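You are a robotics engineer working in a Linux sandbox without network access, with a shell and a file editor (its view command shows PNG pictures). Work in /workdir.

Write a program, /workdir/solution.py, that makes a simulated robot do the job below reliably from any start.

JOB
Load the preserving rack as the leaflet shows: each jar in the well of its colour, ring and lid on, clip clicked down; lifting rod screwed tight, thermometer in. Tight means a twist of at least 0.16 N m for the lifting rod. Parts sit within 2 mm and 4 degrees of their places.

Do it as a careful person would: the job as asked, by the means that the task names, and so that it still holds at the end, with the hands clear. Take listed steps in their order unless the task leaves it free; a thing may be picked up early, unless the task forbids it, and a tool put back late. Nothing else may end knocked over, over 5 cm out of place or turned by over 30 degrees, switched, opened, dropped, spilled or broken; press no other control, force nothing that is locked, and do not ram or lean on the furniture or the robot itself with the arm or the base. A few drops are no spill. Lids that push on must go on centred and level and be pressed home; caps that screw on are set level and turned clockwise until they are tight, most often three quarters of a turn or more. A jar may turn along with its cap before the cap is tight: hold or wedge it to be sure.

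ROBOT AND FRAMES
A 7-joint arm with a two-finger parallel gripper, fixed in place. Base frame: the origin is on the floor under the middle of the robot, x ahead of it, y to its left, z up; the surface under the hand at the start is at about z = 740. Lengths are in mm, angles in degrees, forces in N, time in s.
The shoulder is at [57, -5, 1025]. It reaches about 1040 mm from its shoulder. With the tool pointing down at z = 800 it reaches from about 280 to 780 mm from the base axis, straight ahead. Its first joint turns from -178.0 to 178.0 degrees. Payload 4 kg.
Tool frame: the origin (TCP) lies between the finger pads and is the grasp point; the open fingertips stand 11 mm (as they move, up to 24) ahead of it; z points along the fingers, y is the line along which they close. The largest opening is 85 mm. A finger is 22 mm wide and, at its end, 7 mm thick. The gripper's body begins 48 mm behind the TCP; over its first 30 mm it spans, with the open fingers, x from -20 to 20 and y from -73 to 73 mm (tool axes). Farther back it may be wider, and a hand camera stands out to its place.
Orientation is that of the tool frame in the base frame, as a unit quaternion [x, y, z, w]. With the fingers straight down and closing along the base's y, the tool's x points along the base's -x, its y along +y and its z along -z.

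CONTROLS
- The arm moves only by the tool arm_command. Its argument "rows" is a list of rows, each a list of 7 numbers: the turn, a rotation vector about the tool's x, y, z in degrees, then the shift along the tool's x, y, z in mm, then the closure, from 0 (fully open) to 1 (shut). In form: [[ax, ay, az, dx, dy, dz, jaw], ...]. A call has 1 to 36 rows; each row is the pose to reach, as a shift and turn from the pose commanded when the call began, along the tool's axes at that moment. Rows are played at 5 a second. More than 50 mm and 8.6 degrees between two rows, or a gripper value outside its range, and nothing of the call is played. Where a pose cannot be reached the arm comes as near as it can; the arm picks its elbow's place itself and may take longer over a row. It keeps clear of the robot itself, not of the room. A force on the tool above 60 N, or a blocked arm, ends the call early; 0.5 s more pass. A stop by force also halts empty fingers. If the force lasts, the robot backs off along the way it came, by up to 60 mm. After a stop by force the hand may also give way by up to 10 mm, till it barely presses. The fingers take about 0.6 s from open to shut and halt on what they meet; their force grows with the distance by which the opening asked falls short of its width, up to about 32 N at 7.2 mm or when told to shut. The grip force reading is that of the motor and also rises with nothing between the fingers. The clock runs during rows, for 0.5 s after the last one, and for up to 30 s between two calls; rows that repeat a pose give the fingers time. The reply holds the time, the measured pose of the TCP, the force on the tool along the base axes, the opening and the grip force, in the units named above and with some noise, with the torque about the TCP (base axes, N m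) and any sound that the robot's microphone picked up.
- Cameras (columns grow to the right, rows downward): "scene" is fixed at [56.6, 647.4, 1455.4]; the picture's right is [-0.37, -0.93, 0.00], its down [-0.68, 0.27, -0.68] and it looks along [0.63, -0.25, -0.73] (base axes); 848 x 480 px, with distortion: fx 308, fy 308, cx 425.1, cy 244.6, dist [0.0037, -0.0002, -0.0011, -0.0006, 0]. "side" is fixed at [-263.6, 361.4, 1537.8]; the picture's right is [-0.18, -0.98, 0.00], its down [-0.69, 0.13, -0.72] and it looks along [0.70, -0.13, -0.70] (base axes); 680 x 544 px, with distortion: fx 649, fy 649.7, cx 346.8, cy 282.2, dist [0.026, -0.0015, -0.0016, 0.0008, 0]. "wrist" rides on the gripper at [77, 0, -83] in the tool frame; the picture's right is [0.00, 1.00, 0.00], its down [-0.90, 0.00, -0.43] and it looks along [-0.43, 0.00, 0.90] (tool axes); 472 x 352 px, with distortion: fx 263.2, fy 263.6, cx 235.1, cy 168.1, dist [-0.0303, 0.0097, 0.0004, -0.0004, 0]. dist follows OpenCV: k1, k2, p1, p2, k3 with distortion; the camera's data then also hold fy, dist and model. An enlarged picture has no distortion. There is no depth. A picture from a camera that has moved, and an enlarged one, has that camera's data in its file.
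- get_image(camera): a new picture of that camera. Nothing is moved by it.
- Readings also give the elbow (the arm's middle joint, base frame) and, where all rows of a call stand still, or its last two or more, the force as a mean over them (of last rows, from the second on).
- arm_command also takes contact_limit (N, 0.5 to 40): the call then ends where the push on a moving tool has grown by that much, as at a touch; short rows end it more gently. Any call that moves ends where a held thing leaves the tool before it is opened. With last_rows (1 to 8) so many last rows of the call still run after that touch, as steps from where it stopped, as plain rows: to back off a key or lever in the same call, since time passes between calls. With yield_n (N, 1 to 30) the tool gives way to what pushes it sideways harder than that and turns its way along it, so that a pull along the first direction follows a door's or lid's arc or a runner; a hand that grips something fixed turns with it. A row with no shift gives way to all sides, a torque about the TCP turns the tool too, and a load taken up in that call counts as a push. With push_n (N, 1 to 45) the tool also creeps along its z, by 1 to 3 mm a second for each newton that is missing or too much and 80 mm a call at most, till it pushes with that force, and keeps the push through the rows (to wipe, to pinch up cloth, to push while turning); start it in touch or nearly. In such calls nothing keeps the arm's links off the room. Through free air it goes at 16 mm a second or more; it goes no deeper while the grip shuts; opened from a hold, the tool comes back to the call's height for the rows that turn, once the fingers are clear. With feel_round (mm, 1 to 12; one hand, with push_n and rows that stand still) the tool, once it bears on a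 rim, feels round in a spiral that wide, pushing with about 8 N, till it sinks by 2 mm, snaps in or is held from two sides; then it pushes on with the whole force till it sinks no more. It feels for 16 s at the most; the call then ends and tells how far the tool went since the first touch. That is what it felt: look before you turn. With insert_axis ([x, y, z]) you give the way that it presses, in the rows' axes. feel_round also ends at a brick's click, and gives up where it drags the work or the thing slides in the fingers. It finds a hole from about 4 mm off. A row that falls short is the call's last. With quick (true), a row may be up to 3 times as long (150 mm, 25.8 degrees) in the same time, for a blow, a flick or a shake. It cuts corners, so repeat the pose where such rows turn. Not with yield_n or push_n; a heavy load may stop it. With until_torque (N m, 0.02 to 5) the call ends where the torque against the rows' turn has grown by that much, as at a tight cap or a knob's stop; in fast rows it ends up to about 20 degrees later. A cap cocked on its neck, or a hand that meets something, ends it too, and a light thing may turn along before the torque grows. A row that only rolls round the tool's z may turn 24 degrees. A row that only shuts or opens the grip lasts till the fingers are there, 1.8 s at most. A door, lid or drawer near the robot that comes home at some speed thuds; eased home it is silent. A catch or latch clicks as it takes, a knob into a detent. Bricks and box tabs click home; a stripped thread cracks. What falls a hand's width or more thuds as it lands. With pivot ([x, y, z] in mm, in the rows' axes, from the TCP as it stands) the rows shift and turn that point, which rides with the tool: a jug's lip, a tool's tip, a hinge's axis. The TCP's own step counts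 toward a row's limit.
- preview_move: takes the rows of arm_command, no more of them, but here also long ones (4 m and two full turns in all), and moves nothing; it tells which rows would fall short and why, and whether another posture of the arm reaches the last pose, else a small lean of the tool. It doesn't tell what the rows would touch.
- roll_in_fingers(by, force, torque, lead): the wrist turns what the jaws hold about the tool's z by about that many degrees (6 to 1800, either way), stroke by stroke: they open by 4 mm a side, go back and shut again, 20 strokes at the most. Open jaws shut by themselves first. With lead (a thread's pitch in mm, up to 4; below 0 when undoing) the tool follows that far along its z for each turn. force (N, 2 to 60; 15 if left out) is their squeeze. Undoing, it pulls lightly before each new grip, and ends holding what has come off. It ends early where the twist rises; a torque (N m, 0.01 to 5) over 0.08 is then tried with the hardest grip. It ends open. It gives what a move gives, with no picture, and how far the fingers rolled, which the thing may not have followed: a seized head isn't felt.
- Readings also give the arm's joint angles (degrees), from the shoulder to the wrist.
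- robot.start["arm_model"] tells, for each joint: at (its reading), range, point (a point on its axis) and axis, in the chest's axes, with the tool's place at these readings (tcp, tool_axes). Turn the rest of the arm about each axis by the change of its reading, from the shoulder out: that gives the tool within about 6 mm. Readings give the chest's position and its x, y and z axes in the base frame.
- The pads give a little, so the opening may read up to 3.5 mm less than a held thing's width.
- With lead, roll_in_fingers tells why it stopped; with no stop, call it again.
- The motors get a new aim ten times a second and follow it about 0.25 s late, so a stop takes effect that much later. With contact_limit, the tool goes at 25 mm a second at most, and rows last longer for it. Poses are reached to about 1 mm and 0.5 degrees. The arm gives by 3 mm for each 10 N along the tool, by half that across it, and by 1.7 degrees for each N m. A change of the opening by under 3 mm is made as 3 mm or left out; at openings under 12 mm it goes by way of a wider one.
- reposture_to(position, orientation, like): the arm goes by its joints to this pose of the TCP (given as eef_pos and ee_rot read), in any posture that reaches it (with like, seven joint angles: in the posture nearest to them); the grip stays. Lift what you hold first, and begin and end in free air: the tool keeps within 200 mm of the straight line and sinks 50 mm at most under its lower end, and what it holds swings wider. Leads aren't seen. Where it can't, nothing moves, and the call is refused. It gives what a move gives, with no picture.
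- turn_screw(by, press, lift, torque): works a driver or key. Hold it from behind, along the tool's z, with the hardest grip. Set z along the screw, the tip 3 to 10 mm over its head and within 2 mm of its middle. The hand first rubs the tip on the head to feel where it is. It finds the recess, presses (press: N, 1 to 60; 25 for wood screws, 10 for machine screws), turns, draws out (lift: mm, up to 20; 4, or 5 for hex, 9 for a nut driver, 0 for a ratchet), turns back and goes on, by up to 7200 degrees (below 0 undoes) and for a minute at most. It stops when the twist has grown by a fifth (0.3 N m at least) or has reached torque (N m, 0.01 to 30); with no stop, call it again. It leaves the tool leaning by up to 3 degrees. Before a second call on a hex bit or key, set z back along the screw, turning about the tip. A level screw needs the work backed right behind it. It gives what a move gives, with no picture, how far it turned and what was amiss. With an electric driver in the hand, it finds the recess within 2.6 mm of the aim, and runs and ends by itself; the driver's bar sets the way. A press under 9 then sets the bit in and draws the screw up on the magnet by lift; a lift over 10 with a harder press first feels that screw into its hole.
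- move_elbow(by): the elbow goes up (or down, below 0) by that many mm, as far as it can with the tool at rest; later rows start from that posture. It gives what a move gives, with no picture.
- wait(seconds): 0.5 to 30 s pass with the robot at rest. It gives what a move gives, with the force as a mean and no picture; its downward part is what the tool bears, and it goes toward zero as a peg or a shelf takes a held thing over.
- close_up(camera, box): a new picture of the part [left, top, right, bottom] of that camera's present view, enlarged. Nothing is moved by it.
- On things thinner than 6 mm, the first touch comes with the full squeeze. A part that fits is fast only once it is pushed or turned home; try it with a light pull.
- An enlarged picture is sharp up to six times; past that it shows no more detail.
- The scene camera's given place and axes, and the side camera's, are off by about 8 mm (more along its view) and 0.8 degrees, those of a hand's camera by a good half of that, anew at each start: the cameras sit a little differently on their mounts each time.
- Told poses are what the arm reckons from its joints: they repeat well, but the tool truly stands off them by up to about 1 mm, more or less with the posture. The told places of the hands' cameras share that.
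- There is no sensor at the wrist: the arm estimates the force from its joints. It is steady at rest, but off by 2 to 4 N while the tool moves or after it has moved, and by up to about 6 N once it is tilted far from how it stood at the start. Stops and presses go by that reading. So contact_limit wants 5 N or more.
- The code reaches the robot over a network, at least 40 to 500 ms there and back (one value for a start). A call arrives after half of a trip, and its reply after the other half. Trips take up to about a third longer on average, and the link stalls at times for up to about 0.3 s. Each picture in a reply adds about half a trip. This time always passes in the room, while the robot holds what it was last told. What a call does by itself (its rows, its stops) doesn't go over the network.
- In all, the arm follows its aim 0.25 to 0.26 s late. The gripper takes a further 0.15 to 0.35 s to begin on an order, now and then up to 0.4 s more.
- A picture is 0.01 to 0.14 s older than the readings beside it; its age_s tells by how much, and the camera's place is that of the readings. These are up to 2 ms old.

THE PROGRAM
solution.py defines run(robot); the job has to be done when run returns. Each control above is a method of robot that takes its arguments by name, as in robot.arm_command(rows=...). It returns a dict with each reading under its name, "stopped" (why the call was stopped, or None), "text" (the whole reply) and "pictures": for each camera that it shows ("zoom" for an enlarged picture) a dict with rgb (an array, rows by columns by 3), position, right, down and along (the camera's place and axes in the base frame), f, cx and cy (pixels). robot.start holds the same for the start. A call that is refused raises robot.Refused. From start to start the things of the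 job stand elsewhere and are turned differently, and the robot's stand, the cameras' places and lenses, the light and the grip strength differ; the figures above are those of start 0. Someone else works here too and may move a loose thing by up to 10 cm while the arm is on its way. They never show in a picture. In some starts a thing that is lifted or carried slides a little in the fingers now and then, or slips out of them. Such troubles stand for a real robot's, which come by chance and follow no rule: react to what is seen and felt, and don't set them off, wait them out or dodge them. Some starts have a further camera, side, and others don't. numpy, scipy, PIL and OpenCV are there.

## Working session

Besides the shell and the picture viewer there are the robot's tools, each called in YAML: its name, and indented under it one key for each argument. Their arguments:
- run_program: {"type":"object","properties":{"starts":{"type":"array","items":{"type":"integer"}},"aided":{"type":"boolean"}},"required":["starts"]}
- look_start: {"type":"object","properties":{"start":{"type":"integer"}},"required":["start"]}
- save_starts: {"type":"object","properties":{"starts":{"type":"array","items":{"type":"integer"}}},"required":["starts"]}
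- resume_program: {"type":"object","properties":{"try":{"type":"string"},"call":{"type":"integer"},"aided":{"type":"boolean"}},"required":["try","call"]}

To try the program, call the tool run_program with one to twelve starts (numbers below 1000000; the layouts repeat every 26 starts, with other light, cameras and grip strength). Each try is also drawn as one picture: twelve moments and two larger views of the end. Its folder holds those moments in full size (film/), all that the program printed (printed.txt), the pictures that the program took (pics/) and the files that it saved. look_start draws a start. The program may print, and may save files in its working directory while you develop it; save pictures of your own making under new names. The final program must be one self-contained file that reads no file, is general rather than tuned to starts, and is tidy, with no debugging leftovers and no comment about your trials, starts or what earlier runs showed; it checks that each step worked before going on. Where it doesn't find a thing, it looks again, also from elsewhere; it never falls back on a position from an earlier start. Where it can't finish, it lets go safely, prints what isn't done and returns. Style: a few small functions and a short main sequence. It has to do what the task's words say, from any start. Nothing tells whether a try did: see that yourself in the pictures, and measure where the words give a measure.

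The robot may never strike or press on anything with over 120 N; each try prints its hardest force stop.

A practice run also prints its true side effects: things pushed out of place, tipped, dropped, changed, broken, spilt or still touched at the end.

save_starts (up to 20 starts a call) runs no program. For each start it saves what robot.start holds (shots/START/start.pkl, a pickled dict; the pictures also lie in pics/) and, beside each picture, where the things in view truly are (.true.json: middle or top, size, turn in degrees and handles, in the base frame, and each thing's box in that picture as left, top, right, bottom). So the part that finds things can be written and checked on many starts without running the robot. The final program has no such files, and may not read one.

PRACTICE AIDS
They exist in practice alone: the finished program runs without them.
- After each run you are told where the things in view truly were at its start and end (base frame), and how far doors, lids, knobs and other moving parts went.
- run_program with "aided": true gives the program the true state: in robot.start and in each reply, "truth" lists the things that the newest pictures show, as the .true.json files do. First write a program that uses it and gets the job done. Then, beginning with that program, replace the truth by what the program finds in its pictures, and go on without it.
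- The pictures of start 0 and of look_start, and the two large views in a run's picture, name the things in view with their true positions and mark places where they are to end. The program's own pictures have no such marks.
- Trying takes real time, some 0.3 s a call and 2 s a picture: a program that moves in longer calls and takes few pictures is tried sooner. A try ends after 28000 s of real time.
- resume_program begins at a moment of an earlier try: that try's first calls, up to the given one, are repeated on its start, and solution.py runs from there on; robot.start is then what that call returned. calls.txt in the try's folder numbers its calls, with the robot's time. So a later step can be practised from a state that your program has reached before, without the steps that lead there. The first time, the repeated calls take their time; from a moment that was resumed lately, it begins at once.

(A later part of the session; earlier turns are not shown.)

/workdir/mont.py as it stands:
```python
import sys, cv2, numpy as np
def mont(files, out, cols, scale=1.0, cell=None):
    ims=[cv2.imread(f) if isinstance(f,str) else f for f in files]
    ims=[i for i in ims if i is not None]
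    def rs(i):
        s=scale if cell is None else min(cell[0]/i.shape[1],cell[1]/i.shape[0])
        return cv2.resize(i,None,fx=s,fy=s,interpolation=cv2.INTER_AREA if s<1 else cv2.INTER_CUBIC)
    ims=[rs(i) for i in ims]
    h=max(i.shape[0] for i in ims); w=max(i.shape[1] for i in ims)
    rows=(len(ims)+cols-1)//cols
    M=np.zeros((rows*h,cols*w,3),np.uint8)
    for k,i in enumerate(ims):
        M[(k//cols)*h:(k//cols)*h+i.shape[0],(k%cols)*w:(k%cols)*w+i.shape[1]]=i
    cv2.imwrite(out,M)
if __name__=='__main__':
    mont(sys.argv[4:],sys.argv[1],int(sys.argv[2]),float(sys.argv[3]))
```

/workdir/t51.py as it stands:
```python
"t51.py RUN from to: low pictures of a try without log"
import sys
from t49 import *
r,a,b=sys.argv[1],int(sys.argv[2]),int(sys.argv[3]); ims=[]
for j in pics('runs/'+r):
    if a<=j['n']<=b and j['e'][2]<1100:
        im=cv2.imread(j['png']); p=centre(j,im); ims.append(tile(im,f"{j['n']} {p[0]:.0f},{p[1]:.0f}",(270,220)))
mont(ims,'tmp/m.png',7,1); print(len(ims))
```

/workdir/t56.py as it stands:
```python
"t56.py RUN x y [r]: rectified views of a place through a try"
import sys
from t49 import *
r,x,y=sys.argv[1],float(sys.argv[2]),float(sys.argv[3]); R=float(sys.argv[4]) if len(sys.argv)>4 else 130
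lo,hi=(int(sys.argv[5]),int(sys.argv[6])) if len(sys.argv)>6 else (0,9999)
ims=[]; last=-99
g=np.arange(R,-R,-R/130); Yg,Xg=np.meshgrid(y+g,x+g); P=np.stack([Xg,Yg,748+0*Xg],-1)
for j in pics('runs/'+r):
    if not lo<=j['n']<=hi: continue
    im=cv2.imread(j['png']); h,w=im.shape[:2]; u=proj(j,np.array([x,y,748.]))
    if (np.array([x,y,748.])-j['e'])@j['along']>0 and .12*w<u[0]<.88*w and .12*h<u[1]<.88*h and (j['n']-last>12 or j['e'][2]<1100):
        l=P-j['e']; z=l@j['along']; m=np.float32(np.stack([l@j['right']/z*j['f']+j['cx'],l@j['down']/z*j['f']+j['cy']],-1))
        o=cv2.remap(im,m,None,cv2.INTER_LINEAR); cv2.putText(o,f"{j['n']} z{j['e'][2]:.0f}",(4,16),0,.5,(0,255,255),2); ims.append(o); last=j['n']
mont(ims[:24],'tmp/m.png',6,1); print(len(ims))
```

View /workdir/tmp/m.png

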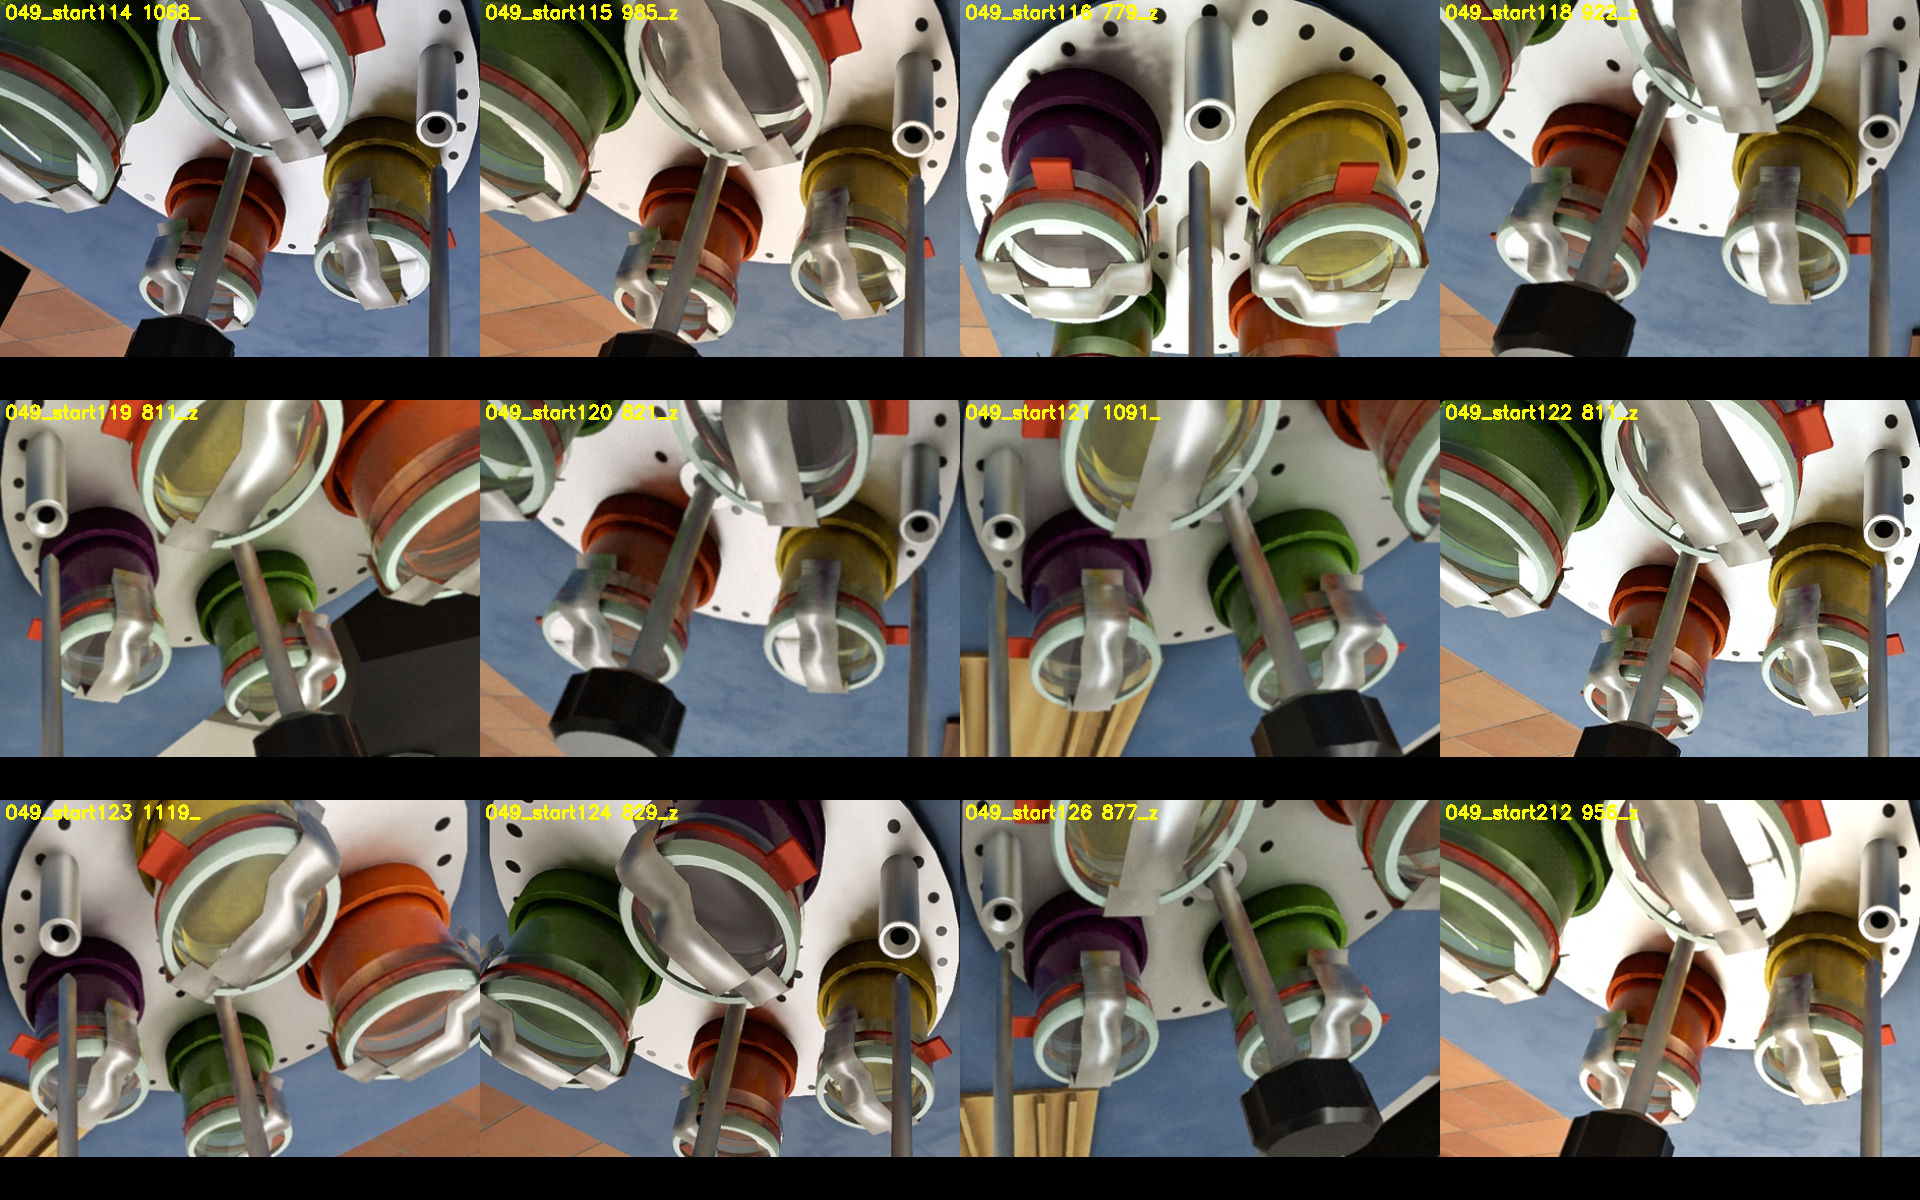

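View /workdir/tmp/m2.png

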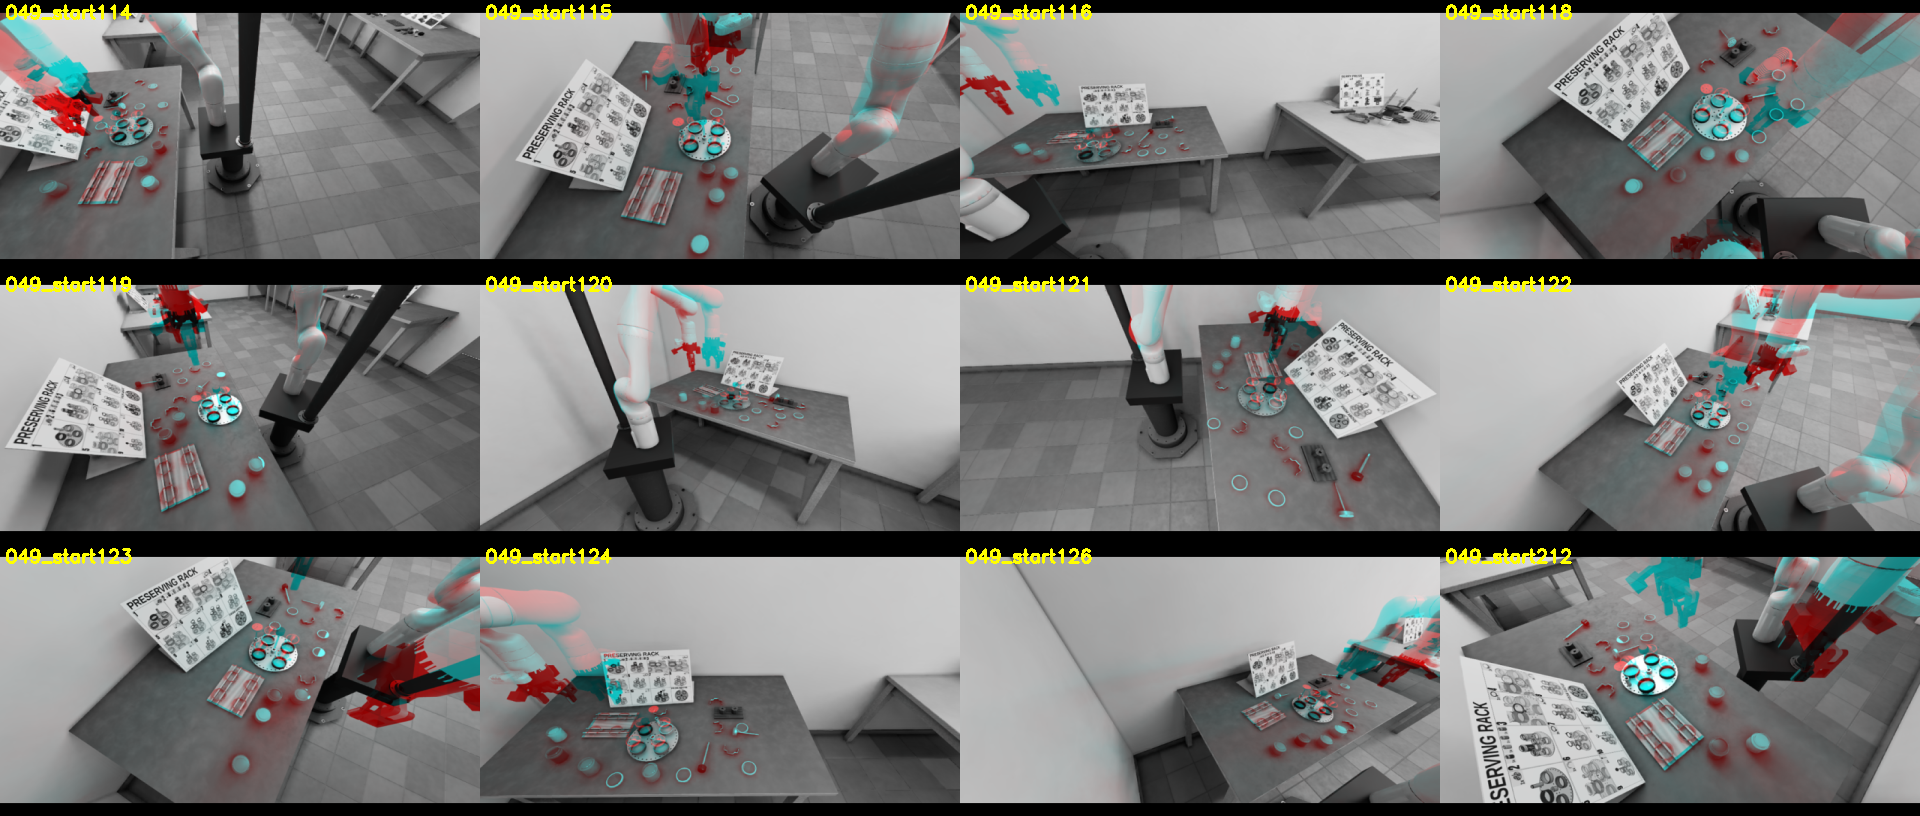

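```bash
cd /workdir && python t49.py runs/049_start{115,118,121,123,126}
```

```text
runs/049_start115 754 [392. 495. 748.] eye [465. 163. 941.] sweep 802 903
runs/049_start121 192 [ 516. -169.  748.] eye [ 533. -118. 1046.] sweep 197 306
runs/049_start121 703 [512. 269. 748.] eye [468. 352. 935.] sweep 720 821
runs/049_start123 258 [367. 519. 748.] eye [411. 596. 944.] sweep 273 381
runs/049_start123 693 [725. -38. 748.] eye [665. -32. 948.] sweep 708 817
runs/049_start126 190 [367.  50. 748.] eye [444.  74. 947.] sweep 205 313
```

View /workdir/tmp/m.png

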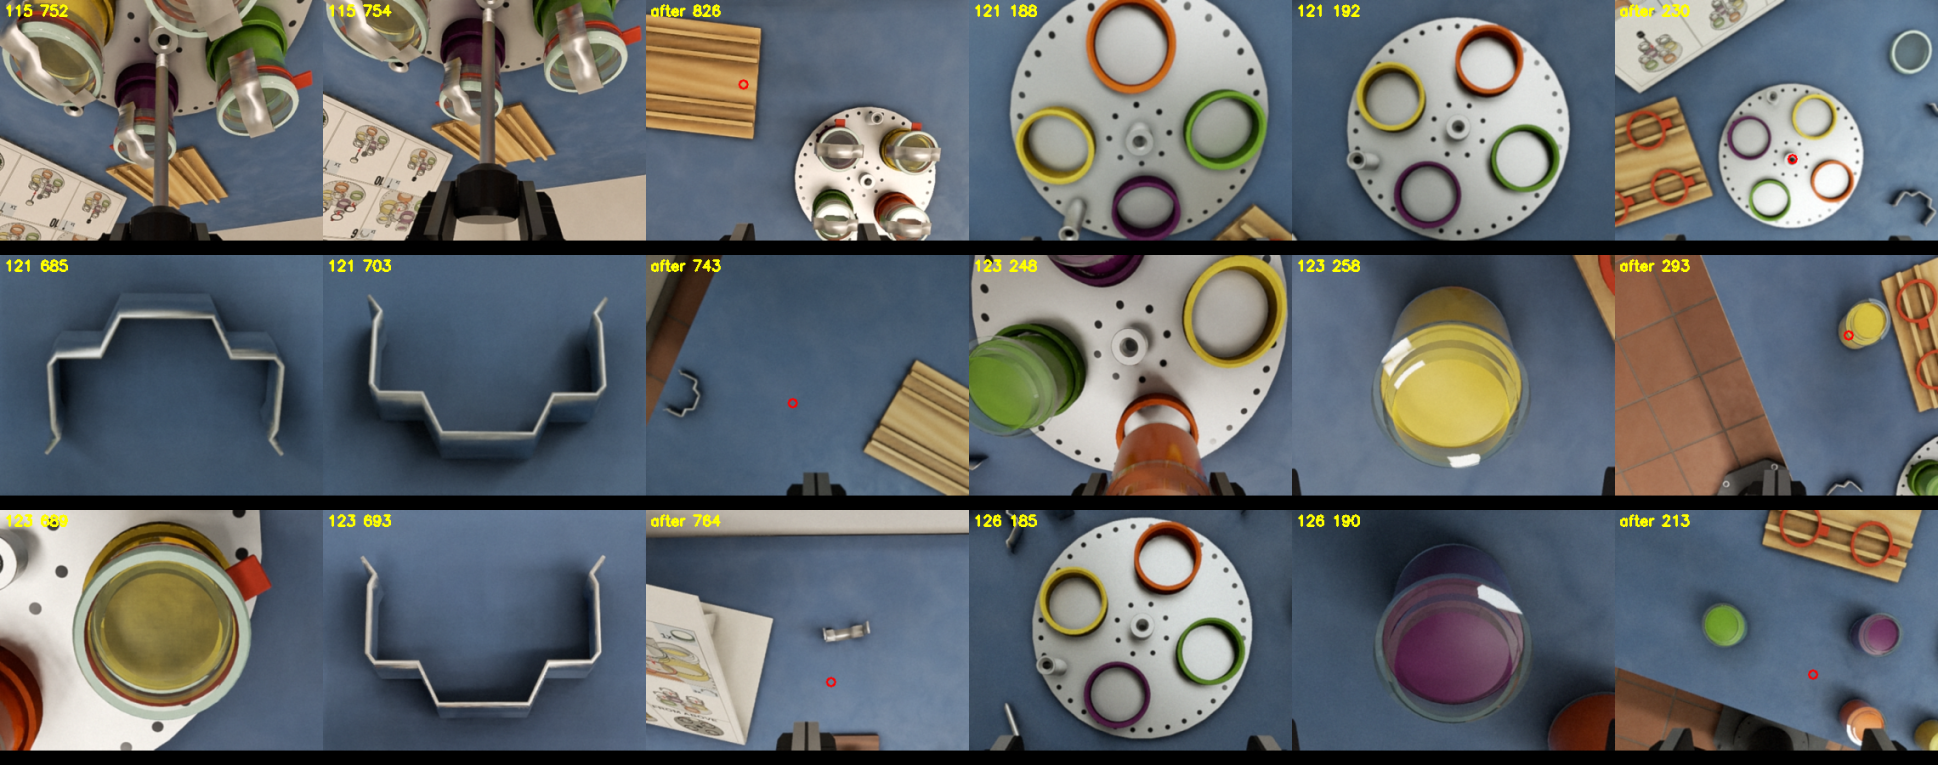

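```bash
cd /workdir && python t51.py 049_start118 200 330 && cp tmp/m.png tmp/m2.png; python t56.py 049_start118 400 350 170 0 360; python - <<'EOF'
import cv2,numpy as np
a,b=cv2.imread('/workdir/tmp/m2.png'),cv2.imread('/workdir/tmp/m.png'); b=b[-520:]; w=max(a.shape[1],b.shape[1])
f=lambda i:np.pad(i,((0,0),(0,w-i.shape[1]),(0,0))); cv2.imwrite('/workdir/tmp/m.png',cv2.resize(np.vstack([f(a),f(b)]),None,fx=.8,fy=.8,interpolation=cv2.INTER_AREA))
EOF
```

```text
2
10
```

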